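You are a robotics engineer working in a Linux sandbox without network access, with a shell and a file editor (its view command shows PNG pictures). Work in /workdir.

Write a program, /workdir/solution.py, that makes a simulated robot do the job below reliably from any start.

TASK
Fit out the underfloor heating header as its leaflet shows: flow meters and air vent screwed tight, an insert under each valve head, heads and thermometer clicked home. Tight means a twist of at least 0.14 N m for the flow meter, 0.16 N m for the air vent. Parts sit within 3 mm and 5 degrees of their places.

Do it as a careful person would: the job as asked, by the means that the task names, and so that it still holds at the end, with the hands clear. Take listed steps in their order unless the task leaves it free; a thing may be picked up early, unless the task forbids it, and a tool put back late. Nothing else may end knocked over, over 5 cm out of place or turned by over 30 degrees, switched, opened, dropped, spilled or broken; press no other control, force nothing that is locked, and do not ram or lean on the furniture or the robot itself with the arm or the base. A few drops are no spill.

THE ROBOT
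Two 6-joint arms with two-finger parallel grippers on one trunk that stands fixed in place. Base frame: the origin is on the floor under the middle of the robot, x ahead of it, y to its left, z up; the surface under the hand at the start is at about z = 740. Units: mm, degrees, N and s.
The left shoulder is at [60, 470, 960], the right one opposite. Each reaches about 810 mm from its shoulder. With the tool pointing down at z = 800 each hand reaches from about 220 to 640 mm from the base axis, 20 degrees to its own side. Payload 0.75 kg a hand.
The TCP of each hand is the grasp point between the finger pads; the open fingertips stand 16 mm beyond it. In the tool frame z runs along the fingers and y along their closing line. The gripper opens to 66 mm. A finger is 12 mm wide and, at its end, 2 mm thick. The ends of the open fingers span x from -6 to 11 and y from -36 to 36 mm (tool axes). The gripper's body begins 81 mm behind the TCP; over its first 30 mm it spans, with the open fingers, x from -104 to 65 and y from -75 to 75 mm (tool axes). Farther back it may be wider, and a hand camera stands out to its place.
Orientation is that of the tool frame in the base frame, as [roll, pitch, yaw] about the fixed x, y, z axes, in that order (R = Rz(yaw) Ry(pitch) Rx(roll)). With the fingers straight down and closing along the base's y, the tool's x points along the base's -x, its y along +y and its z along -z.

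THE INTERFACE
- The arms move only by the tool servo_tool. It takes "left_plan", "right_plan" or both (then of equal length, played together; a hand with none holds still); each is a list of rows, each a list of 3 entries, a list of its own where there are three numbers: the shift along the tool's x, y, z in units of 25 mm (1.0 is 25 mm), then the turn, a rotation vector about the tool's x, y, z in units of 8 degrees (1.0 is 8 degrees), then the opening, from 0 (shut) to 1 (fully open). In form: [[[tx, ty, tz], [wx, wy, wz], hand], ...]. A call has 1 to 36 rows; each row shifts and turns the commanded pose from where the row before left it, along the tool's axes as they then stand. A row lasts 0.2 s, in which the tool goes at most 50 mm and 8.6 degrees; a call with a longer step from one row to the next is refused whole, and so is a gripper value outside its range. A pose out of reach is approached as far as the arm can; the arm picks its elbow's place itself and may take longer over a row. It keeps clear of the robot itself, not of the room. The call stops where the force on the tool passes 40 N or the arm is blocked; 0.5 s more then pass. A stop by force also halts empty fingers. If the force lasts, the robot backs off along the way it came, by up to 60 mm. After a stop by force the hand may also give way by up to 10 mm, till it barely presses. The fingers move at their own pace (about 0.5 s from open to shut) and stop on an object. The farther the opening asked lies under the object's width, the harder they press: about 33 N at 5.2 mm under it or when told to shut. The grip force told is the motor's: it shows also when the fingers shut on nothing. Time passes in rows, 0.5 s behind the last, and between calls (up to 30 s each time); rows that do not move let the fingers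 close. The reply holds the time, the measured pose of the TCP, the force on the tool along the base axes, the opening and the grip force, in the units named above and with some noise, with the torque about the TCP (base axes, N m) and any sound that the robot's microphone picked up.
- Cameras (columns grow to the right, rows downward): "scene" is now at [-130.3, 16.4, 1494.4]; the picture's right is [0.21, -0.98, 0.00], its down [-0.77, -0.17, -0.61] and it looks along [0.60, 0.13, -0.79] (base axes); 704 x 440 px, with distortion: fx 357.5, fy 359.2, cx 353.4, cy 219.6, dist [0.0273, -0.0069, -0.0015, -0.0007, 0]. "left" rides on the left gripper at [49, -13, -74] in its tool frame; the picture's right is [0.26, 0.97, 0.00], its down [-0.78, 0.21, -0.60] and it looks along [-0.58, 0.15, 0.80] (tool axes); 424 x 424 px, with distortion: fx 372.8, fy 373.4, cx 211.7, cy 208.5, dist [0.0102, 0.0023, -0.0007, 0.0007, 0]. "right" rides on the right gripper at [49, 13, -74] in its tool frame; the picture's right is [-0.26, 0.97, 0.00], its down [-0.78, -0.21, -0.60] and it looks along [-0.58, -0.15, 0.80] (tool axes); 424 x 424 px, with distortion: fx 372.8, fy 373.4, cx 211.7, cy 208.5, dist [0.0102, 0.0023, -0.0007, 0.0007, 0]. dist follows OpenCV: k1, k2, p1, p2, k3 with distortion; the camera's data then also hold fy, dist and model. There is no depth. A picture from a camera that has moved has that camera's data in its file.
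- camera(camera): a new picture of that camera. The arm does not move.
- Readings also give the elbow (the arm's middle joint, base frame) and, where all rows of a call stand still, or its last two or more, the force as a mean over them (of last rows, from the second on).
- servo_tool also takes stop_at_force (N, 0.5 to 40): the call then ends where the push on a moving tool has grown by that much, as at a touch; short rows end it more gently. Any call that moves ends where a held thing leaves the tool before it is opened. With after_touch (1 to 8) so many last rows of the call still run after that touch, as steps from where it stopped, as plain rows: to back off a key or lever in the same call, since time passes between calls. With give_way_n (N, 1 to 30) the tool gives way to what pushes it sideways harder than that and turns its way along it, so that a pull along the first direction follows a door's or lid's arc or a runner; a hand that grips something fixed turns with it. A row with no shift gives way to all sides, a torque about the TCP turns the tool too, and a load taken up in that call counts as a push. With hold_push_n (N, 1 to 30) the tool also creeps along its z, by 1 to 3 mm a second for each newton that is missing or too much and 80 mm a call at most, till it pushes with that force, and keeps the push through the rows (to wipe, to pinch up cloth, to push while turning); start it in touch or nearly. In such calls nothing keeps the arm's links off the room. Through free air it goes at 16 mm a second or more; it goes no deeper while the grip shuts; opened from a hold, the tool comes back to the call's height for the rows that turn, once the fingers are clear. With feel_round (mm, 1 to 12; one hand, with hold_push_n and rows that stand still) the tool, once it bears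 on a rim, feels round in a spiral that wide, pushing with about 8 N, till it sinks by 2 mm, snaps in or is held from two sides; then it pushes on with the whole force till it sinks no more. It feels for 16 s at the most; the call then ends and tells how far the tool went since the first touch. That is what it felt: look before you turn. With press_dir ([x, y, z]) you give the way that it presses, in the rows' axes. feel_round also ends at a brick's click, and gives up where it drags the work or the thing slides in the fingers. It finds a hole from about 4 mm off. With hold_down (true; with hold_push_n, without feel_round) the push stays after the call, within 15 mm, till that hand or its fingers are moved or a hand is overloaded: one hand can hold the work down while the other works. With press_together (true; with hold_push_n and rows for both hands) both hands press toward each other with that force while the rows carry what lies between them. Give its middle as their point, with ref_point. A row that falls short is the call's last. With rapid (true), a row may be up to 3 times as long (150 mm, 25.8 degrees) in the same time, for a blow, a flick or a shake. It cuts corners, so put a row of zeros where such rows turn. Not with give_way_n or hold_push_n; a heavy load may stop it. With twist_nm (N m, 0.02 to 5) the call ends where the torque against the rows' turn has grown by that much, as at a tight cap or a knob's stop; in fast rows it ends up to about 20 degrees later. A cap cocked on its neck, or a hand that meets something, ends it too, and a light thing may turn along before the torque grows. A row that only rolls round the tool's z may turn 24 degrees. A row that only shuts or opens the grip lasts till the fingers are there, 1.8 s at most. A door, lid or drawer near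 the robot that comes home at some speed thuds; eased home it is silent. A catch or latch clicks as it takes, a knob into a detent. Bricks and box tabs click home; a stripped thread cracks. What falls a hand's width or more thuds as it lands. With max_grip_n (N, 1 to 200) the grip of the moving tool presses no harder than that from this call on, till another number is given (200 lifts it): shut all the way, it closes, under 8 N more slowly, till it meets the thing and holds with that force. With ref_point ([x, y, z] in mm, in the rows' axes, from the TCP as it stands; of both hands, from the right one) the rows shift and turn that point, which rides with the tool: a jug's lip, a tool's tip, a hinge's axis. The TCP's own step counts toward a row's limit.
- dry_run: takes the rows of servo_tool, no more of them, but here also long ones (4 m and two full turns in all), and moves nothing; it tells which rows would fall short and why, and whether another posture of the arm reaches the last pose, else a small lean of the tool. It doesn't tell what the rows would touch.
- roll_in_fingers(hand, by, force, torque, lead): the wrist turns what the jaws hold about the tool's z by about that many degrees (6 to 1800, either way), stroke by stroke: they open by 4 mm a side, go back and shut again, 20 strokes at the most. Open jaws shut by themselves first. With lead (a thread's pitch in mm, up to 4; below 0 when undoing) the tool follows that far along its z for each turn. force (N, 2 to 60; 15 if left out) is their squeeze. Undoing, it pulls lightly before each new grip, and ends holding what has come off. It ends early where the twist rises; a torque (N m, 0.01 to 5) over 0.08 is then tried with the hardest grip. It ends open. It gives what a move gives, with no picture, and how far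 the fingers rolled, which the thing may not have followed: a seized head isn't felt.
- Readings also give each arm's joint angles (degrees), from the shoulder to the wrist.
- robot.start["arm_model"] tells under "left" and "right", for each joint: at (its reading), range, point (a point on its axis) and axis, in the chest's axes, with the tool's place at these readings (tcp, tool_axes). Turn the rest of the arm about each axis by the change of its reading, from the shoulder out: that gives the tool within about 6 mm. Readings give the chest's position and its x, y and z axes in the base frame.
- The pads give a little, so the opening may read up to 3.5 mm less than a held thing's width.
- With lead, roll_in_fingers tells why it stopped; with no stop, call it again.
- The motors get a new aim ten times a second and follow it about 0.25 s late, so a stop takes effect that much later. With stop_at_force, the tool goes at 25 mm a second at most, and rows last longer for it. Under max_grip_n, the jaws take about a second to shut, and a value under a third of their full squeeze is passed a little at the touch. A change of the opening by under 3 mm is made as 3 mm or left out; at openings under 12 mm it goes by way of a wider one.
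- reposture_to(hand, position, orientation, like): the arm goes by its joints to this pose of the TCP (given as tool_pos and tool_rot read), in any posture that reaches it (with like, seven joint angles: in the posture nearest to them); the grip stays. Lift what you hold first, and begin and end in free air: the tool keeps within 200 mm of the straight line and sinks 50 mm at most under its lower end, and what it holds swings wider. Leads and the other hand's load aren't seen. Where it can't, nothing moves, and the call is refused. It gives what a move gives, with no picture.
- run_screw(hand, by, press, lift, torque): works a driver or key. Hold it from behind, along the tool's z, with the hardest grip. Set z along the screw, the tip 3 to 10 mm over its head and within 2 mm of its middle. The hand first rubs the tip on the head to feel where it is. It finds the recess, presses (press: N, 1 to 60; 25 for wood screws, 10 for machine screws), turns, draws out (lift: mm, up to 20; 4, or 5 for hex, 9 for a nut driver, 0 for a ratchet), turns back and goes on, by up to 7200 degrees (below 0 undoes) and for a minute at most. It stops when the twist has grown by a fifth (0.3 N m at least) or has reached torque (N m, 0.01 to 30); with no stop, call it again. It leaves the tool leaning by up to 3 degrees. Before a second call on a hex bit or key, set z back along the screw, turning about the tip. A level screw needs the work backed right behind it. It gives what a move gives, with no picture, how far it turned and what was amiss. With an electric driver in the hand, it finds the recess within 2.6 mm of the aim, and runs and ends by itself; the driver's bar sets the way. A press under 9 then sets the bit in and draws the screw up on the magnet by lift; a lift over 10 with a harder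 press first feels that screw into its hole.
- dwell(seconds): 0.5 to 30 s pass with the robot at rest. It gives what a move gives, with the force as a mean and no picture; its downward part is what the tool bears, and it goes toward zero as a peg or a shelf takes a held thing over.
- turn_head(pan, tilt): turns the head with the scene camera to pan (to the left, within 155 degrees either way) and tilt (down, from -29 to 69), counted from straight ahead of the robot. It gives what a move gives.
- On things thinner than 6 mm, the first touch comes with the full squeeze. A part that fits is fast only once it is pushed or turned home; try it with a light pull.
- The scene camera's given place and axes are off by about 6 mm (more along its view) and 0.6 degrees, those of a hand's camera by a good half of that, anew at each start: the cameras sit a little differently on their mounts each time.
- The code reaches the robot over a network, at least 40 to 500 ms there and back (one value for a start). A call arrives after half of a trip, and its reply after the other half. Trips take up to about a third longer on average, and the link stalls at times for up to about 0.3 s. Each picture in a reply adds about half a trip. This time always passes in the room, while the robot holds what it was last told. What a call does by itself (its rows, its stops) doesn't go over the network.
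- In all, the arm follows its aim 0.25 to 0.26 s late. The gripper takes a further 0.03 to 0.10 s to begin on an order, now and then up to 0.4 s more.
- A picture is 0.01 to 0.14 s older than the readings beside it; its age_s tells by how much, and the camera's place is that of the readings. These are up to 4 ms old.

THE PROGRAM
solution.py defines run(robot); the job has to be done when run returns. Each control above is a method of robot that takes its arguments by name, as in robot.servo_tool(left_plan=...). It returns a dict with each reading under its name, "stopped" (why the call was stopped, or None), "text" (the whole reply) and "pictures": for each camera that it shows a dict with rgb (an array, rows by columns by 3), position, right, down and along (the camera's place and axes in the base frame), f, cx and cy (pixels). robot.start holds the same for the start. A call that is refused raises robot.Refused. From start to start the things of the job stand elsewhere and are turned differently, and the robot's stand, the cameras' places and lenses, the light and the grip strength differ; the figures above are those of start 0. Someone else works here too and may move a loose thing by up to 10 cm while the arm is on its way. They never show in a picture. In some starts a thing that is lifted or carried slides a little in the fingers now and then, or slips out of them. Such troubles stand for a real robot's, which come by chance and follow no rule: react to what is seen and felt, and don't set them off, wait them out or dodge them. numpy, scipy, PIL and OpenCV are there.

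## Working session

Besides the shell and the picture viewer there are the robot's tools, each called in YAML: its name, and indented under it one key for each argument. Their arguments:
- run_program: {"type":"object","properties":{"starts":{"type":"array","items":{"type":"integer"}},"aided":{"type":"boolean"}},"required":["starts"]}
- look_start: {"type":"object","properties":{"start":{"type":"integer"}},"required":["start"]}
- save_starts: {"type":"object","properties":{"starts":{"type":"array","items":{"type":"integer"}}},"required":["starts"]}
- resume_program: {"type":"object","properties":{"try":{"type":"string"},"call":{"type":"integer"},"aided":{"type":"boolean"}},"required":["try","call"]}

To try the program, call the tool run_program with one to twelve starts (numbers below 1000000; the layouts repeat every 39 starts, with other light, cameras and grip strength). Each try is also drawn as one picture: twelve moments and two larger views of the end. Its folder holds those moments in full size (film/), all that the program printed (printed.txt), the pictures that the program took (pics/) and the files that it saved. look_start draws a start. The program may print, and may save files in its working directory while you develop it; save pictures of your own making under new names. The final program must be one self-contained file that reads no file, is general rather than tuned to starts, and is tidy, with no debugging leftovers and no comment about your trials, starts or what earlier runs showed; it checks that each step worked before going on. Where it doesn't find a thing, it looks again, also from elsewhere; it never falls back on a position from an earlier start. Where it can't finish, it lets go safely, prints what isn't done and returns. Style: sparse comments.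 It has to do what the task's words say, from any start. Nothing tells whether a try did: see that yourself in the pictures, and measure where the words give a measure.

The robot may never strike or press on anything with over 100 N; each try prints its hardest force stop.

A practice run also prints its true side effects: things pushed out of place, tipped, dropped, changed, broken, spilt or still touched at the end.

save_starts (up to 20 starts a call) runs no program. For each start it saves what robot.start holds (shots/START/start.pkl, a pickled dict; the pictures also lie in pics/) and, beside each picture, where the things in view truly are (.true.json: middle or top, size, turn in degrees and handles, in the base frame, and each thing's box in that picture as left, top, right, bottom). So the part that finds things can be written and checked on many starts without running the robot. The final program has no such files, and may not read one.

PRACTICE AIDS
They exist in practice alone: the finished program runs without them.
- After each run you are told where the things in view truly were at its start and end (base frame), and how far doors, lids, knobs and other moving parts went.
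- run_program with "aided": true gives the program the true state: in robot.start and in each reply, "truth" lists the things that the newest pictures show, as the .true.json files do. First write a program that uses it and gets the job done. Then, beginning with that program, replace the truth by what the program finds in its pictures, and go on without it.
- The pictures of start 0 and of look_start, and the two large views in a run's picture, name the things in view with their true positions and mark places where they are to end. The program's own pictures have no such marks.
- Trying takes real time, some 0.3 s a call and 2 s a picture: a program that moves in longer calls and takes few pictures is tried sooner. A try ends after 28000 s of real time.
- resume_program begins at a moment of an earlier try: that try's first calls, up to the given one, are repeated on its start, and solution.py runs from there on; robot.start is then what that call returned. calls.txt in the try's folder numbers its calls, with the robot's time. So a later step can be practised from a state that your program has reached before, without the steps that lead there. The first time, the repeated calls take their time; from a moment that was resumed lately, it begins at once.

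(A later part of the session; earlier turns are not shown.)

```bash
cd /workdir && cat src/j_carry.py src/i_site.py
```

```text
# ---------------------------------------------------------------- a part in the hand

FINE = np.array([1, 1, 0.25, 0.35, 0.35, 0.1])
PROBES = [(0, 0), (0, 0), (1.5, 0), (-1.5, 0), (0, 1.5), (0, -1.5)]


def approach(site, pick):
    """Brings the open fingers round the part, checking on the way that it still lies there."""
    arm, part = pick.arm, pick.part
    grip = inv(part.T) @ pick.T
    arm.hand(pick.opening)
    arm.move(pick.T @ BACK)
    arm.move(pick.T @ pose(None, [0, 0, -16]))
    view = arm.look()
    trial = refit(Part(part.kind, part.T), [Evidence(view, site.fixtures())], site.bodies(part), 2.0, 1.5, 2.0)
    dbg('  close', trial.quality, trial.middle - part.middle, angle(trial.axis, part.axis))
    snap('close', [view], [trial], site.bodies(part))
    if trial.quality < 0.42:
        arm.move(pick.T @ BACK)
        return False
    part.T = trial.T
    T = part.T @ grip
    arm.move(T @ pose(None, [0, 0, -4]), 3)
    arm.move(T, 2)
    if norm(arm.error(T)[:3]) > 1.2:
        arm.nudge(T, np.zeros(3), np.array([1, 1, 1, 0.3, 0.3, 0.3]))
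    dbg('  at grip', arm.error(T))
    return True


class Carry:
    """A part between the fingers; `held` is its pose in the tool's frame."""

    def __init__(self, site, pick):
        self.site, self.arm, self.part, self.width = site, pick.arm, pick.part, pick.width
        self.kind, self.held = pick.part.kind, inv(pick.arm.T) @ pick.part.T
        self.held = self.centred()

    def centred(self):
        axis = self.held[:3, 2]
        return pose(swing_to(axis, axis * [1, 0, 1]) @ self.held[:3, :3], self.held[:3, 3] * [1, 0, 1])

    def holds(self):
        return 4 < self.arm.width < self.width + 3

    def check(self):
        if not self.holds():
            raise Trouble("the %s is not in the hand" % self.kind.name)
        self.part.T = self.arm.T @ self.held

    def load(self):
        return apply(self.held, self.kind.skin)

    def lift(self):
        self.arm.hand(0, 12)
        self.arm.hand(0)
        dbg('  shut', self.arm.width, self.arm.reply[self.arm.name + '_gripper_force'])
        self.arm.move(shifted(self.arm.T, 60 * EZ))
        self.sense()

    def sense(self):
        """Looks how the part sits in the fingers. Returns the view."""
        self.check()
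        view, bodies, axis = self.arm.look(), self.site.bodies(), self.held[:3, 2]
        pivot = self.arm.T @ pose(np.c_[unit(np.cross(EY, axis)), EY, unit(axis * [1, 0, 1])])
        before, limits = self.arm.T @ self.held, dict(spread=(2, 1, 2, 3, 4, 0.01), pivot=pivot)
        self.part.T = before
        best = 1.1 * fit(self.part, [view], bodies, passes=((4, 2.5), (3, 1.5), (3, 1.5)), **limits)[0], self.part.T
        for scale in (1, 2.5):
            if best[0] > 0.5 + 0.1 * (self.kind is METER):
                break
            slides = grid(span(5, 1), [0], span(11, 1), [0], span(18, 3), [0]) * scale
            self.part.T = centred = self.arm.T @ self.centred()
            poses = pivot @ pose(turn(slides[:, 3:]), slides[:, :3]) @ inv(pivot) @ centred
            agreement = acquire(view, self.part, poses, bodies, 2.0, 6, **limits)[0]
            best = max(best, (agreement / scale ** 0.2, self.part.T), key=lambda b: b[0])
        self.part.T = best[1] if best[0] > 0.25 else before
        if self.kind is THERMOMETER:
            read_dial(self.part, [Evidence(view, self.site.fixtures())], bodies)
        self.held = rigid(inv(self.arm.T) @ self.part.T)
        dbg('    in hand', best[0], 'slid', twist_of(inv(pivot) @ self.part.T @ inv(before) @ pivot), 'slant', bearing(-self.held[[2, 0], 2]), 'w', self.arm.width)
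        snap('hand', [view], [self.part], self.site.bodies())
        return view

    def tool(self, T):
        return T @ inv(self.held)

    def bring(self, T):
        q = self.arm.solve(self.tool(T))
        if self.arm.ease(q) < -9:
            raise Trouble("the %s cannot be carried there" % self.kind.name)
        self.site.go(self.arm, q, load=self.load(), pace=0.8)
        self.check()

    def release(self, spare=12):
        self.arm.relax()
        self.part.T = self.arm.T @ self.held
        self.arm.hand(self.width + spare, 20)
        self.arm.move(self.arm.T @ BACK, 5)

    def lay_down(self, onward):
        site, arm, part = self.site, self.arm, self.part
        T = plan_put(arm, part, self.held, site.clear_spots(), onward, site.obstacles())
        if T is None:
            raise Trouble("the %s cannot be laid down" % self.kind.name)
        dbg('  put', apply(T, self.kind.middle), angle(T[:3, 2], EZ))
        self.bring(shifted(T, 45 * EZ))
        self.sense()
        arm.move(self.tool(shifted(T, 10 * EZ)))
        arm.move(self.tool(shifted(T, -3 * EZ)), 2, free=False, rest=1)
        self.check()
        dbg('  down', twist_of(inv(T) @ part.T), part.middle - apply(T, self.kind.middle))
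        self.release()
        part.moves += 1

    def seat_turn(self, seat, near=None):
        """The turn of the seat that suits this grip best, and its cost."""
        spins = np.arange(0, 360, 4.0)
        cost = seat_costs(self.arm, self.kind, seat, inv(self.held)[None], self.site.obstacles(), spins)[0]
        cost = cost + (np.roll(cost, 2).clip(0, 5) + np.roll(cost, -2).clip(0, 5)) / 10
        if self.kind is THERMOMETER:
            cost[1:] += TWIDDLE + np.abs(wrap(spins[1:])) / 180
        k = np.argmin(cost if near is None else cost + np.minimum(np.abs(wrap(spins - near)) / 20, 1.5))
        return spins[k], cost[k]

    def enter(self, index):
        """Sets the part's lower end into its port. Returns the press that holds it there."""
        site, arm, place = self.site, self.arm, self.kind.places[index]
        seat = site.seat(self.kind, index)
        spin, header = self.seat_turn(seat)[0], site.header.T

        def over(height, aside=(0, 0)):
            return header @ pose(None, [*place[:2], RIM + height]) @ pose(about(EZ, 180 + spin)) @ pose(None, [*aside, 0])

        def standing():
            self.check()
            return twist_of(inv(over(0)) @ self.part.T)

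        for _ in range(3):
            self.bring(over(45))
            self.sense()
            before, (spin, cost) = spin, self.seat_turn(seat, spin)
            if cost > 14:
                raise Trouble("the %s has slid too far in the fingers" % self.kind.name)
            if abs(wrap(spin - before)) < 10:
                break
        for probe in PROBES:
            for height in (26, 16 if self.kind is HEAD else 12):
                arm.move(self.tool(over(height)), 3)
                view = self.sense()
                header = site.header_in(view, place, [self.part])
                dbg('   over', height, standing())
                snap('over', [view], [self.part, Body(HEADER, header)], site.bodies(site.header))
            for height in (11, 8, 5.5, 3.5, 2):
                if standing()[2] > height + 0.5 and norm(standing()[:2] - probe) > 0.5 + height / 8 or standing()[2] > height + 4:
                    arm.nudge(self.tool(over(height, probe)), self.held[:3, 3], FINE)
                    dbg('   nudged', standing())
            foot, axis = self.held[:3, 3], self.held[:3, 2]
            press = Press(arm, self.tool(over(0, probe)), foot + axis * (axis @ ([2, 0, 8] - foot)))
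            press.sink(-4, 7.5)
            self.sense()
            dbg('   set', standing())
            if standing()[2] < -3:
                return press
            arm.relax()
            arm.move(shifted(arm.T, 22 * EZ), 3)
        raise Trouble("the %s does not go into its port" % self.kind.name)

    def fit(self, index):
        """Puts the part into its port as far as a light push takes it. Returns whether it clicked."""
        press = self.enter(index)
        depth = RIM - self.kind.places[index][2] - self.kind.thread + 1
        press.sink(-8 if self.kind is THERMOMETER else -depth, 7.5)
        self.check()
        return press.clicked
# ---------------------------------------------------------------- what is where

class Site:
    """The robot's knowledge of the bench, and the looking that keeps it true."""

    def __init__(self, robot):
        self.robot, self.rng = robot, np.random.default_rng(1)
        self.arms = [Arm(robot, name) for name in ("left", "right")]
        self.header, self.blocks, self.loose, self.fitted = Body(HEADER, pose(None, [540, 20, TOP])), [], [], {}

    def fixtures(self):
        return [self.header, Body(LEAFLET, self.header.T), Body(BENCH, self.header.T), *self.fitted.values()]

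    def bodies(self, but=None):
        """What the cameras may see."""
        return [b for b in self.fixtures() + self.blocks + self.loose if b is not but]

    def obstacles(self, but=None):
        return self.bodies(but) + [Body(NEIGHBOURS, self.header.T), Body(STAND)]

    def seat(self, kind, index):
        return self.header.T @ pose(about(EZ, 180), kind.places[index])

    def spots(self, step=4.0):
        """Points on the table, the header's board and the blocks."""
        P = apply(self.header.T, grid(np.arange(-240, 290, step), span(488, step), [0]))
        for body in [self.header, *self.blocks]:
            top = body.pieces[0].corners[:, 2].max()
            P[gaps(P + (top - 2) * EZ, [Body(body.pieces[:1], body.T)], 5) < 0, 2] += top
        return P[gaps(P + 12 * EZ, self.fixtures(), 5) > 2]

    def park(self, but=None):
        for arm in self.arms:
            if arm is not but and np.abs(arm.q - arm.home()).max() > 8:
                arm.travel(arm.home(), self.obstacles())

    def go(self, arm, q, but=None, load=None, pace=1.0):
        self.park(arm)
        arm.travel(q, self.obstacles(but), load, pace)

    def find_header(self):
        picture = self.robot.start["pictures"]["scene"]
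        for pan in (0, -15, 15, None):
            view = View(picture, camera_pose(picture))
            self.header.T = pose(None, [540, 20, TOP])
            poses = shifted(self.header.T, grid(span(170, 5), span(220, 5), [0]))
            bench = [Body(BENCH, self.header.T)]
            if acquire(view, self.header, poses, bench, blur=1.5, spread=(20, 20, 8, 0.7, 0.7, 2))[0] > 0.27:
                return
            if pan is not None:
                for arm in self.arms:
                    arm.travel(arm.home(), bench)
                self.robot.turn_head(pan=pan, tilt=50)
                picture = self.robot.camera(camera="scene")["pictures"]["scene"]
        raise Trouble("the header is not to be seen")

    def calibrate(self):
        calibration = Calibration(self.arms, self.header)
        calibration.solve()
        self.park()
        for arm, sights in zip(self.arms, calibration.sights):
            views = [arm.first_view]
            calibration.see_fingers(arm, views)
            for count in (7, 4, 4):
                for q in calibration.best_views(arm, self.rng, self.obstacles(), count):
                    self.go(arm, q)
                    views.append(arm.look())
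                    calibration.see_header(arm, views[-1], self.fixtures()[1:], 10 if len(sights) < 2 else 5)
                if len(sights) >= 6:
                    break
            else:
                raise Trouble("the %s hand's camera does not make out the header" % arm.name)
            calibration.see_fingers(arm, views)
            dbg('calibrated', arm.name, len(sights), arm.offset, twist_of(self.header.T))

    def survey(self, marks, arms, most, distances=(280, 380)):
        """Views from above that show these points."""
        options, bodies = [], self.fixtures()
        for arm in arms:
            targets = marks[self.rng.integers(len(marks), size=4000)]
            T, Q = viewpoints(arm, self.rng, targets, distances, (0, 60), len(targets))
            i = np.argsort((T @ arm.mount)[:, 2, 2] + self.rng.uniform(0, 0.2, len(T)))[:30 + 10 * most]
            for k in i[arm.room(T[i], self.obstacles(), OPEN, cap=45) > 30] if len(i) else ():
                view = arm.first_view.moved(T[k] @ arm.mount, [Body(fingers(OPEN, -62, 5), T[k])])
                to = marks - view.eye
                shown = view.inside(view.project(marks), 30) & (angle(to, -EZ) < 50) & (to @ view.T[:3, 2] > 0)
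                shown[shown] = cast(bodies + view.cover, view.eye, unit(to[shown]))[0] > norm(to[shown], axis=1)
                options.append((arm, Q[k], shown * unit(to)[:, 2] ** 2))
        chosen, seen = [], np.zeros(len(marks))
        while options and len(chosen) < most:
            gains = [np.maximum(shown - seen, 0).mean() for _, _, shown in options]
            if max(gains) < 0.012:
                break
            chosen.append(options.pop(int(np.argmax(gains))))
            seen = np.maximum(seen, chosen[-1][2])
        dbg('survey', len(chosen), (seen > 0).mean())
        views = []
        for arm in sorted(arms, key=lambda a: -np.abs(a.q - a.home()).max()):
            for q in tour(arm.q, [q for a, q, _ in chosen if a is arm]):
                self.go(arm, q)
                if arm.opening < OPEN:
                    arm.hand(OPEN)
                views.append(arm.look())
        return views

    def search(self, near=None, radius=130.0):
        """Looks over the whole table, or round a point, and notes what lies there."""
        marks = self.spots(22.0) + 15 * EZ
        if near is None:
            self.update(self.survey(marks, self.arms, 14), whole=True)
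        else:
            marks = marks[np.argsort(norm(marks - near, axis=1))[:int(np.pi * (radius / 22) ** 2)]]
            self.update(self.survey(marks, [min(self.arms, key=lambda a: norm(a.chain.shoulder - near))], 3))

    def update(self, views, whole=False):
        """Follows the known things into these views, forgets those that have gone and adds new ones."""
        proofs = [Evidence(view, self.fixtures()) for view in views]
        if not proofs:
            return
        if whole:
            self.blocks = find_blocks(proofs, self.header.T, self.fixtures()) or self.blocks
        for part in list(self.loose):
            bare, shown = likeness(part.kind, part.T[None], proofs, TABLE)[:, 0]
            if shown > 0.4:
                trial = refit(Part(part.kind, part.T), proofs, self.bodies(part), lean=4.0)
                dbg('  follow', part.kind.name, trial.quality, bare, shown, trial.middle - part.middle)
                if trial.quality > 0.55:
                    part.T, part.quality, part.views = trial.T, trial.quality, views
                elif bare > -0.2 or shown > 0.8:
                    self.loose.remove(part)
        spots = self.spots()
        spots = spots[(gaps(spots + 12 * EZ, self.loose, 12) > 8) & np.any([p.sees(spots, 40) for p in proofs], 0)]
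        for part in find_parts(proofs, spots, self.bodies()):
            missing = self.count(part.kind) < len(part.kind.places)
            if not any(overlap(part, other) for other in self.loose) and (part.quality > 0.62 or missing):
                part.views = views
                self.loose.append(part)
                dbg('  new', part.kind.name, part.quality, part.middle, part.axis)
        for part in self.loose:
            if part.kind is THERMOMETER and part.views is views:
                read_dial(part, proofs, self.bodies(part))
        snap('update', views, self.loose + self.blocks, self.fixtures())

    def clear_spots(self, count=14):
        """Places on the table, well apart, where a part may be laid down."""
        P = self.spots(15.0)
        x, y, z = apply(inv(self.header.T), P).T
        P = P[(x > -205) & (x < 100) & (np.abs(y) < 380) & (z < 1)]
        clear = gaps(P + 10 * EZ, [b for b in self.obstacles() if b.pieces is not BENCH], 80)
        merit, spots = clear - np.abs(P[:, 1]) / 15 - P[:, 0] / 15, []
        for k in np.argsort(-merit):
            if len(spots) < count and clear[k] > 40 and all(norm(P[k] - s) > 50 for s in spots):
                spots.append(P[k])
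        if not spots:
            raise Trouble("there is no clear place on the table")
        return np.array(spots)

    def header_in(self, view, place, others):
        """The header's pose as this view shows it round one port."""
        header = Body(HEADER, self.header.T)
        pivot = header.T @ pose(None, [*place[:2], RIM])
        others = [*others, *(b for b in self.bodies(self.header) if b not in others)]
        agreement = fit(header, [view], others, (2, 2, 2, 0.3, 0.3, 0.3), ((12, 7), (7, 4), (4, 2.5), (3, 1.5)), pivot)[0]
        dbg('    header', agreement, twist_of(inv(pivot) @ header.T @ inv(self.header.T) @ pivot))
        return header.T if agreement > 0.2 else self.header.T

    def count(self, kind):
        return sum(p.kind is kind for p in [*self.loose, *self.fitted.values()])
```

```bash
cd /workdir && cat src/c_things.py src/h_plan.py; cat tmp/ed.py tmp/sm.py; ls runs | tail
```

```text
# ---------------------------------------------------------------- the things of the job

TOP = 740.0
RIM, FLOW_X, RETURN_X = 82.0, 42.0, -42.0
LOOPS_Y, END_Y = (85.0, 30.0, -25.0), -95.0


def header_pieces():
    """The header, from the middle of its board on the table; x away from the robot."""
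    pieces = [box(WOOD, (-85.2, 85.2), (-149.9, 149.9), (0, 12)),
              box(RED, (-2.5, 10.5), (-5, 65), (12, 12.4)), box(BLUE, (-80.5, -69.4), (-130, -60), (12, 12.4)),
              box(STEEL, (-66, 66), (105, 121), (12, 33.8)), box(STEEL, (-66, 66), (-68, -52), (12, 33.8))]
    for x, band, mouths in ((FLOW_X, RED, [(23.8, 14.8)] * 3 + [(21.8, 11.1)]),
                            (RETURN_X, BLUE, [(28.1, 17)] * 3 + [(18, 9.3)])):
        bar = along([x, 0, 45], EY)
        pieces += [Round(STEEL, -121.8, 124.8, 34, at=bar), Round(band, 104, 123, 34.4, at=bar),
                   nut(BRASS, 124.8, 145.9, 41.1, bar), nut(BRASS, -131.7, -121.8, 35.6, bar)]
        for y, (outer, inner) in zip(LOOPS_Y + (END_Y,), mouths):
            pieces += rod(BRASS, 53, RIM, outer, 0, 1.2, pose(None, [x, y, 0]), (inner, 1.18, BORE))
        for y in LOOPS_Y:
            outlet = along([x, y, 45], np.sign(x) * EX)
            pieces += [nut(BRASS, 14.6, 23.9, 23.6, outlet), Round(BRASS, 23.9, 36, 17, at=outlet)]
    return pieces + [Round(BRASS, 60.3, 69.8, 35.9, at=pose(None, [RETURN_X, y, 0])) for y in LOOPS_Y]


HEADER = header_pieces()
LEAFLET = [Facets(PAPER, [(x, y, z) for x, z in ((116, 0), (268, 265), (312, 265), (312, 0)) for y in (-210, 210)])]
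BENCH = [box(TABLE, (-250, 310), (-800, 800), (-30, 0))]
NEIGHBOURS = [box(OTHER, (-130, 40), (505, 800), (0, 35)), box(OTHER, (35, 110), (505, 620), (0, 85)),
              box(OTHER, (-130, 420), (610, 900), (0, 190)), box(OTHER, (-100, 30), (-800, -495), (0, 30)),
              box(OTHER, (-100, 110), (-900, -660), (0, 190)), box(OTHER, (310, 420), (-800, 800), (0, 40)),
              Facets(OTHER, apply(pose(None, [0, -738, 0]), LEAFLET[0].corners))]
STAND = [box(OTHER, (0, 193), (-700, 700), (600, 843))]
BLOCKS = [[box(WOOD, (-55, 55), (-80, 80), (0, 20))], [box(WOOD, (-25, 25), (-62.5, 62.5), (0, 22))]]


class Kind:
    """A turned part; z runs from its lower end to its top.

    A grip is (z, diameter), the best one first; `rests` are the tilts at which it lies still on a table.
    A part that is pushed home has a `face`: the height of the ring to press on, and the opening that meets it."""

    def __init__(self, name, pieces, grips, rests, seated, x, ys, face=None):
        self.name, self.pieces, self.grips, self.rests, self.face = name, pieces, grips, rests, face
        self.thread = 0.0 if face else 4.5
        self.places = [np.array([x, y, seated]) for y in ys]
        self.length = max(p.middle[2] + np.ptp(p.z) / 2 for p in pieces)
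        self.width = 2 * max(p.r.max() for p in pieces)
        self.middle = grips[0][0] * EZ
        self.skin = np.vstack([apply(p.at, r * heading(np.arange(0, 360, 30.0)) + z * EZ)
                               for p in pieces if np.ptp(p.z) > 1 for z, r in zip(p.z, p.r)])
        self.sides = self.side_views()

    def side_views(self):
        """Points, their materials and the area that show from each 10 degrees between above and below."""
        views = []
        for R in about(EY, np.arange(0, 181, 10.0)):
            rays = unit(grid(span(50, 1.3), span(22, 1.3), [-400]) @ R.T)
            eye = self.middle + 400 * R[:, 2]
            depth, stuff, _, _ = cast([Body(self.pieces)], eye, rays)
            image = stuff.reshape(len(span(50, 1.3)), -1).astype(np.uint8)
            even = cv2.morphologyEx(image, cv2.MORPH_GRADIENT, np.ones((3, 3))).ravel() == 0
            hits = np.flatnonzero(np.isfinite(depth) & even)
            i = hits[np.linspace(0, len(hits) - 1, 64).astype(int)]
            views.append((eye + depth[i, None] * rays[i] - self.middle, stuff[i], np.isfinite(depth).sum() * 1.3 ** 2))
        return [np.array(x) for x in zip(*views)]

    def resting(self, tilt, yaw=0.0, spot=(0, 0, 0)):
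        """Its pose when it lies with its middle over a spot."""
        R = about(EY, tilt)
        lift = -((self.skin - self.middle) @ R[2]).min()
        return pose(about(EZ, yaw), spot) @ pose(R, lift * EZ - R @ self.middle)


METER = Kind("flow meter",
             rod(BRASS, 0, 14, 13.4, 1.15) + rod(RED, 14, 36, 26, 0.8, 0.8) + rod(GLASS, 36, 72, 15, 0, 2)
             + [Round(BLACK, z - 0.35, z + 0.35, 15.2) for z in 42.3 + 6 * np.arange(5)],
             [(25, 26), (29, 26), (52, 15)], [90], 68, FLOW_X, LOOPS_Y)
VENT = Kind("air vent",
            rod(BRASS, 0, 14, 9.7, 0.7) + [Vague(BRASS, 14, 22, 21)] + rod(BRASS, 22, 62.3, 31.9, 2, 1)
            + rod(BLACK, 62.3, 71, 9.9, 0, 0.6),
            [(40, 32), (33, 32), (50, 32)], [90], 68, FLOW_X, [END_Y])
INSERT = Kind("valve insert",
              rod(BRASS, 0, 18, 15.6, 1.15) + [Round(BLACK, 5, 7.1, 15.75)] + rod(BRASS, 18, 28, 22, 0.8, 0.8)
              + rod(STEEL, 28, 35.8, 3.5),
              [(23, 22), (25, 22)], [0, 80], 64, RETURN_X, LOOPS_Y, (28, 10))
HEAD = Kind("valve head",
            [Round(WHITE, -46.8, -0.2, 40, at=pose(about(EX, 180)), bore=(30, 0.1, GREY)), Round(GREY, 3, 9, 40.2),
             Round(WHITE, 46.8, 50, 40, 33.4, rims=[1])] + rod(BLUE, 50, 53.8, 17.5, 0, 1),
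            [(28, 40), (36, 40)], [90, 0, 180], 70, RETURN_X, LOOPS_Y, (50, 24))
THERMOMETER = Kind("thermometer",
                   rod(STEEL, 0, 15.7, 8.3) + rod(BLACK, 15.7, 29.9, 40, 0.6, 1.7)
                   + [Round(WHITE, 29.8, 30, 36.6, rims=[1]), Round(BLACK, 30, 30.02, 3.5, rims=[1])],
                   [(22, 40), (24, 40)], [0, 43, 90, 180], 66, RETURN_X, [END_Y], (30, 20))
TRIANGLE = Facets(BLUE, [(x, y, z) for x, y in ((6.7, 0), (14.6, 5), (14.6, -5)) for z in (29, 30.02)])
KINDS = [METER, VENT, INSERT, HEAD, THERMOMETER]


class Part(Body):
    def __init__(self, kind, T):
        super().__init__(kind.pieces, T)
        self.kind, self.quality, self.tries, self.moves, self.views = kind, 1.0, 0, 0, ()

    @property
    def middle(self):
        return apply(self.T, self.kind.middle)

    @property
    def axis(self):
        return self.T[:3, 2]

    @property
    def foot(self):
        return self.T[:3, 3]


def fingers(opening, back=-34.8, grow=0.0):
    """Both fingers in the tool frame, from their tips to z = back."""
    tip = np.array([(x, y, 16.2 + grow) for x in (-2.4 - grow, 7.5 + grow) for y in (-grow, 1.8 + grow)])
    root = np.array([(x, y, -34.8) for x in (-20.6 - grow, 17.7 + grow) for y in (5.0 - grow, 24.4 + grow)])
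    corners = np.vstack([tip, tip + (root - tip) * (16.2 - back) / 51]) + [0, opening / 2, 0]
    return [Facets(HAND, corners * [1, s, 1]) for s in (1, -1)]
# ---------------------------------------------------------------- choosing grips

SPINS = np.arange(0, 360, 10.0)
SPARES = ((14, 0.0), (9, 0.5), (5, 1.5))
REGRASP, TWIDDLE = 4.0, 1.5
FINGERTIP = np.array([7.5, 0, 16.2])


def grip_pose(slant, height, depth):
    """The tool in a part's frame. At slant 0 it comes from the top; above 0 its camera faces the part's lower end."""
    R = about(EY, -np.asarray(slant)) @ np.diag([-1.0, 1, -1])
    return pose(R, np.multiply.outer(height, EZ) - 2 * R[..., 0] - np.asarray(depth)[..., None] * R[..., 2])


class Grips:
    """Ways to hold a kind of part, with a cost for being less safe; those that `fit` suit the header."""

    def __init__(self, kind):
        slants = np.r_[np.arange(20, 66, 3), np.arange(-150, 20, 10), np.arange(70, 151, 10)]
        slant, which, depth = grid(slants, range(len(kind.grips)), (4, 7, 10, 13)).T
        height, width = np.array(kind.grips)[which].T
        G = grip_pose(slant, height, depth)
        ok = [gaps(apply(T, hull(w + 1, 1)[0]), [Body(kind.pieces)], 3).min() > -0.3 for T, w in zip(G, width)]
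        self.G, self.width, self.slant = G[ok], width[ok], slant[ok]
        self.fit = (self.slant >= 20) & (self.slant <= 65) & (self.width == width[0])
        self.cost = (0.3 * which + ((depth - 4) / 7) ** 2 + (width != width[0]))[ok]
        self.cost[self.fit] += ((self.slant[self.fit] - (22 if kind is THERMOMETER else 42)) / 30) ** 2


grips_of = functools.lru_cache(None)(Grips)


def strain(arm, *poses):
    """A cost that grows as any of these poses nears the arm's limits."""
    Q = np.array([arm.solve(T) for T in poses])
    ease = np.where(np.ptp(Q, axis=0).max(-1) < 70, arm.ease(Q).min(0), -99)
    stretch = np.maximum(50 - Q[..., 2].min(0), 0) / 10
    return np.where(ease > -3, 2 * np.exp(-np.maximum(ease, -3) / 4) + stretch ** 2, np.inf)


def squeeze(room):
    """A cost that grows as the room round the hand runs out."""
    return np.where(room > -5, 3 * np.exp(-np.maximum(room, -5) / 1.7), np.inf)


def cheapest(bound, extra, limit=np.inf):
    """The least of bound + extra(index), and its index; `extra` is asked only where it can matter."""
    order, best = np.argsort(bound, axis=None), (limit, None)
    for k in range(0, len(order), 100):
        i = order[k:k + 100]
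        i = i[bound.flat[i] < best[0]]
        if not len(i):
            break
        total = bound.flat[i] + extra(*np.unravel_index(i, bound.shape))
        if total.min() < best[0]:
            best = total.min(), np.unravel_index(i[total.argmin()], bound.shape)
    return best


def rooms(arm, T, openings, bodies):
    room = np.zeros(len(T))
    for opening in np.unique(openings):
        room[openings == opening] = arm.room(T[openings == opening], bodies, opening, cap=9)
    return room


def table_strain(arm, T):
    """The cost of taking or leaving a thing on the table at these poses of the tool."""
    cost, slope = np.full(T.shape[:-2], np.inf), np.abs(T[..., 2, 1])
    ok = (slope < 0.72) & (T[..., 2, 2] < -0.35)
    cost[ok] = strain(arm, T[ok], T[ok] @ BACK, shifted(T[ok], 60 * EZ)) + 3 * slope[ok] ** 2 + 1 + T[ok][:, 2, 2]
    return cost


def seat_costs(arm, kind, seat, G, bodies, spins=SPINS):
    """The cost of seating a part with each of these grips, for each turn of the grip round the part."""
    T = spun(shifted(seat, kind.thread * EZ), spins) @ G[:, None]
    cost = strain(arm, T, shifted(T, 45 * EZ), T @ BACK)
    ok = cost < min(cost.min() + 6, np.inf)
    cost[~ok] = np.inf
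    cost[ok] += squeeze(arm.room(T[ok], bodies, kind.grips[0][1] + 7, cap=9)) if ok.any() else 0
    return cost


def onward_costs(arm, kind, seat, bodies):
    """The same for all grips of a kind. The thermometer is best taken so that it goes in the right way round."""
    grips = grips_of(kind)
    cost = np.full((len(grips.G), len(SPINS)), np.inf)
    cost[grips.fit] = seat_costs(arm, kind, seat, grips.G[grips.fit], bodies)
    best = cost.min(1, keepdims=True)
    return np.minimum(cost, best + TWIDDLE) if kind is THERMOMETER else np.broadcast_to(best, cost.shape)


def levelled(part):
    """The part's pose, turned round its axis so that x points down where that is free to choose."""
    if part.kind is THERMOMETER:
        return part.T
    return spun(part.T, bearing(-part.T[2, :3]))


class Pick:
    """The best way for an arm to take a part, given what it costs to go on with each grip.

    It is `ready` if the hand already stands before the part."""

    def __init__(self, arm, part, onward, bodies, limit=np.inf):
        grips = grips_of(part.kind)
        self.arm, self.part = arm, part
        T = spun(levelled(part), SPINS) @ grips.G[:, None]
        bound = grips.cost[:, None] + onward + part.tries + 4 * max(0.7 - part.quality, 0) + np.zeros(len(SPINS))
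        away = inv(arm.T) @ T @ BACK
        near = (norm(away[..., :3, 3], axis=-1) < 25) & (np.trace(away[..., :3, :3], axis1=-2, axis2=-1) > 2.9)
        bound += 0.6 * ~near
        bound[bound < limit] += table_strain(arm, T[bound < limit])
        spare, care = np.array(SPARES).T

        def extra(g, k, s):
            openings = grips.width[g] + spare[s]
            room = rooms(arm, T[g, k], openings, bodies)
            ok = room > -5
            room[ok] = np.minimum(room[ok], rooms(arm, T[g, k][ok] @ pose(None, [0, 0, -25]), openings[ok], bodies))
            return squeeze(room)

        self.cost, index = cheapest(bound[..., None] + care, extra, limit)
        if index is None:
            self.cost = np.inf
        else:
            g, k, s = index
            self.T, self.width, self.opening = T[g, k], grips.width[g], grips.width[g] + spare[s]
            self.ready = near[g, k]
            dbg_set(self, slant=grips.slant[g], g=g, onward=np.broadcast_to(onward, bound.shape)[g, k])


def plan_pick(parts, onward, bodies_but, limit=25.0):
    """The best pick of any of the parts, and whether it can go straight to the header. `onward` is by arm."""
    best, direct = None, True
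    for part, arm in itertools.product(parts, onward):
        pick = Pick(arm, part, onward[arm], bodies_but(part), limit)
        if pick.cost < limit:
            best, limit = pick, pick.cost
    least = min(cost.min() for cost in onward.values()) + REGRASP
    for part, arm in itertools.product(parts, onward) if least < limit else ():
        detour = least + 2 * part.moves + 0.7 * (onward[arm].min() + REGRASP > least + 1)
        pick = Pick(arm, part, detour, bodies_but(part), limit)
        if pick.cost < limit:
            best, limit, direct = pick, pick.cost, False
    return best, direct


def plan_put(arm, part, held, spots, onward, bodies):
    """Where to lay a held part down so that it can be taken again with a grip that suits the header."""
    kind = part.kind
    lies = np.concatenate([kind.resting(tilt, np.arange(0, 360 if tilt % 180 else 1, 30.0)[:, None], spots[None])
                           .reshape(-1, 4, 4) for tilt in kind.rests])
    Q = spun(lies[:, None], np.arange(0, 360, 5.0)[None])
    puts = table_strain(arm, Q @ inv(held))
    T = Q[np.arange(len(Q)), puts.argmin(1)]
    bound = puts.min(1)
    ok = np.isfinite(bound)
    if ok.any():
        bound[ok] += squeeze(arm.room(T[ok] @ inv(held), bodies, arm.width + 12, cap=9))
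    grips, again = grips_of(kind), np.full(len(T), np.inf)
    for other, cost in onward.items():
        cost = cost + grips.cost[:, None]
        g = np.flatnonzero(cost.min(1) < cost.min() + 2.5)
        g = g[np.unique(grips.slant[g], return_index=True)[1]][::2]
        for k in np.flatnonzero(bound < 12) if len(g) else ():
            tools = spun(levelled(Part(kind, T[k])), SPINS[::2]) @ grips.G[g, None]
            again[k] = min(again[k], (table_strain(other, tools) + cost[g, ::2]).min())
    least = min(cost.min() for cost in onward.values())

    def extra(ks):
        direct = [min(Pick(a, Part(kind, T[k]), cost, bodies, least + 10).cost for a, cost in onward.items()) for k in ks]
        return np.minimum(direct, least + 12)

    order = np.argsort(bound + np.minimum(again, least + 12))[:12]
    total = bound[order] + extra(order)
    return T[order[total.argmin()]] if np.isfinite(total.min()) else None


def longest_swing(arms, part, bodies, elbow, least, daring):
    """The arm, the grip and the two ends of the longest swing round a standing part."""
    width, options, best = part.kind.grips[0][1], [], (least, None)
    heights = [h for h, w in part.kind.grips if w == width]
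    for arm, slant, height, depth in itertools.product(arms, range(25, 66, 3), heights, (6, 10)):
        spins, G = bearing(part.foot - arm.chain.shoulder) + span(70, 2.0), grip_pose(slant, height, depth)
        Q = arm.solve(spun(pose(None, part.foot), spins) @ G)
        ok = (arm.ease(Q) > -2 * daring) & (Q[:, 2] > elbow)
        merit = 1 - 0.1 * (height != heights[0]) - 0.15 * (depth > 6) - abs(slant - 40) / 150
        options.append((min(2 * ok.sum(), 80) * merit, merit, arm, G, spins, ok))
    for most, merit, arm, G, spins, ok in sorted(options, key=lambda o: -o[0]):
        if most > best[0]:
            ok[ok] = arm.room(spun(pose(None, part.foot), spins[ok]) @ G, bodies, width + 9, cap=5) > 1 - daring
            for a, b in spins[np.flatnonzero(np.diff(np.r_[0, ok, 0])).reshape(-1, 2) - [0, 1]]:
                if min(b - a, 80) * merit > best[0]:
                    best = min(b - a, 80) * merit, (arm, G, (a + b) / 2 + np.array([1, -1]) * min(b - a, 84) / 2)
    return best[1]


def plan_strokes(arms, part, bodies):
    """The same, with the elbow well bent and with room to spare where that can be had."""
    for demands in ((48, 42, 0), (42, 32, 0), (0, 17, 0), (0, 14, 1), (0, 11, 2), (0, 8, 3), (0, 5, 4)):
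        found = longest_swing(arms, part, bodies, *demands)
        if found:
            return found
    raise Trouble("there is no room to turn the %s" % part.kind.name)


def plan_press(arms, kind, seat, bodies, avoid=()):
    """The arm, its pose with the fingertips on a seated part's face, and the pose from which it sees the part."""
    slants, best = np.arange(20, 63, 6.0), (np.inf,)
    G = grip_pose(slants, kind.grips[0][0], 0 * slants + 4)
    V = spun(seat, SPINS) @ G[:, None] @ BACK
    T = spun(seat, SPINS) @ pose(G[:, :3, :3], kind.face[0] * EZ - G[:, :3, :3] @ FINGERTIP)[:, None]
    for arm in arms:
        bound = strain(arm, T, shifted(T, 25 * EZ), V) + slants[:, None] / 60
        bound += np.minimum(angle(T[..., :3, 2], arm.T[:3, 2]) / 40 + norm(V[..., :3, 3] - arm.T[:3, 3], axis=-1) / 300, 1)
        for z in avoid:
            bound += 3 * (angle(T[..., :3, 2], z) < 20)

        def extra(s, k):
            return squeeze(arm.room(T[s, k], bodies, kind.face[1], cap=9)) + squeeze(arm.room(V[s, k], bodies, OPEN, cap=9))

        cost, index = cheapest(bound, extra, best[0])
        if index:
            best = cost, arm, T[index], V[index]
    if len(best) == 1:
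        raise Trouble("there is no room to press the %s" % kind.name)
    return best[1:]
def sub(f,a,b,n=1):
    f='/workdir/src/'+f if '/' not in f else f
    s=open(f).read(); assert a in s,(f,a); assert n!=1 or s.count(a)==1,(f,'many',a); open(f,'w').write(s.replace(a,b))
def between(f,a,b,new):
    f='/workdir/src/'+f; s=open(f).read(); i=s.index(a); j=s.index(b,i+1) if b else len(s); open(f,'w').write(s[:i]+new+s[j:])
import sys,pickle,re,glob,os,numpy as np
def summary(run):
    L=open(run+'/log.txt').read().split('\n'); out=[]; cur=None
    for l in L:
        w=l.split()
        if len(w)<2: continue
        if w[1]=='==': cur=dict(n=w[0],name=w[-2][:4]+w[-1],picks=0,puts=0,probes=0,press=0,strokes=0,ev=[],st=''); out.append(cur)
        elif w[1]=='END': print(' ',l)
        elif cur is None:
            if w[1] in('calibrated','!!') or 'Error' in l: print(' ',l[:150])
        elif w[1]=='shut': cur['picks']+=1
        elif w[1]=='put': cur['puts']+=1
        elif w[1]=='set': cur['probes']+=1
        elif w[1]=='press': cur['press']+=1
        elif w[1]=='stroke': cur['strokes']+=1
        elif w[1]=='rise': cur['st2']='rise '+w[2]
        elif w[1]=='survey': cur['ev'].append(w[0]+' search'+w[2])
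        elif w[1]=='stands': cur['st']=' '.join(w[2:-2 if 'ther' not in cur['name'] else None])
        elif w[1]=='TROUBLE': cur['ev'].append(l[:90])
        elif w[1]=='!!': cur['ev'].append(re.sub(r'\(.*','',l)[:60].replace('!! ','').replace(' stopped in row ','S').replace('heard: ',''))
        elif w[1:3]==['in','hand']:
            x=[abs(float(v.strip('[]'))) for v in w[5:11]]
            if max(x[:3])>2.5 or max(x[3:5])>5 or float(w[3])<.4: cur['ev'].append('%s slid %s %s'%(w[0],w[3],' '.join(w[5:11])))
        elif 'Error' in l or 'Refused' in l or 'Exit' in l: cur['ev'].append(l[:200])
    for c in out: print('  %s %s pk%d pt%d pr%d ps%d st%d %s %s'%(c['n'],c['name'],c['picks'],c['puts'],c['probes'],c['press'],c['strokes'],c['st'],c.get('st2','')),'; '.join(c['ev'])[:600])
    last={}
    for n,k,a,r in pickle.load(open(run+'/log.pkl','rb')):
        for t in r.get('truth') or []:
            if t['centre'][2]>815 and t['name'] in('flow meter','air vent','valve insert','valve head','thermometer'): last[(t['name'].split()[-1][:3],round(t['centre'][0]/3),round(t['centre'][1]/3))]=(n,t)
    best={}
    for k,(n,t) in sorted(last.items(),key=lambda x:-x[1][0]):
        if sum(b[0]==k[0] for b in best)<(1 if k[0] in('ven','the') else 3) and not any(b[0]==k[0] and abs(b[2]-k[2])<9 for b in best): best[k]=t
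    if best: print('  true:',' '.join('%s z%.0f t%d%s'%(k[0],t['centre'][2],t['tilt'],' y%d'%t['yaw'] if k[0]=='the' else '') for k,t in sorted(best.items())))
for a in sys.argv[1:]:
    for run in sorted(glob.glob('/workdir/runs/%s*'%a)): print(os.path.basename(run)); summary(run)
022_start0
023_start0
024_start1
024_start2
025_start2
026_start15
026_start24
026_start3
026_start9
027_start3
```

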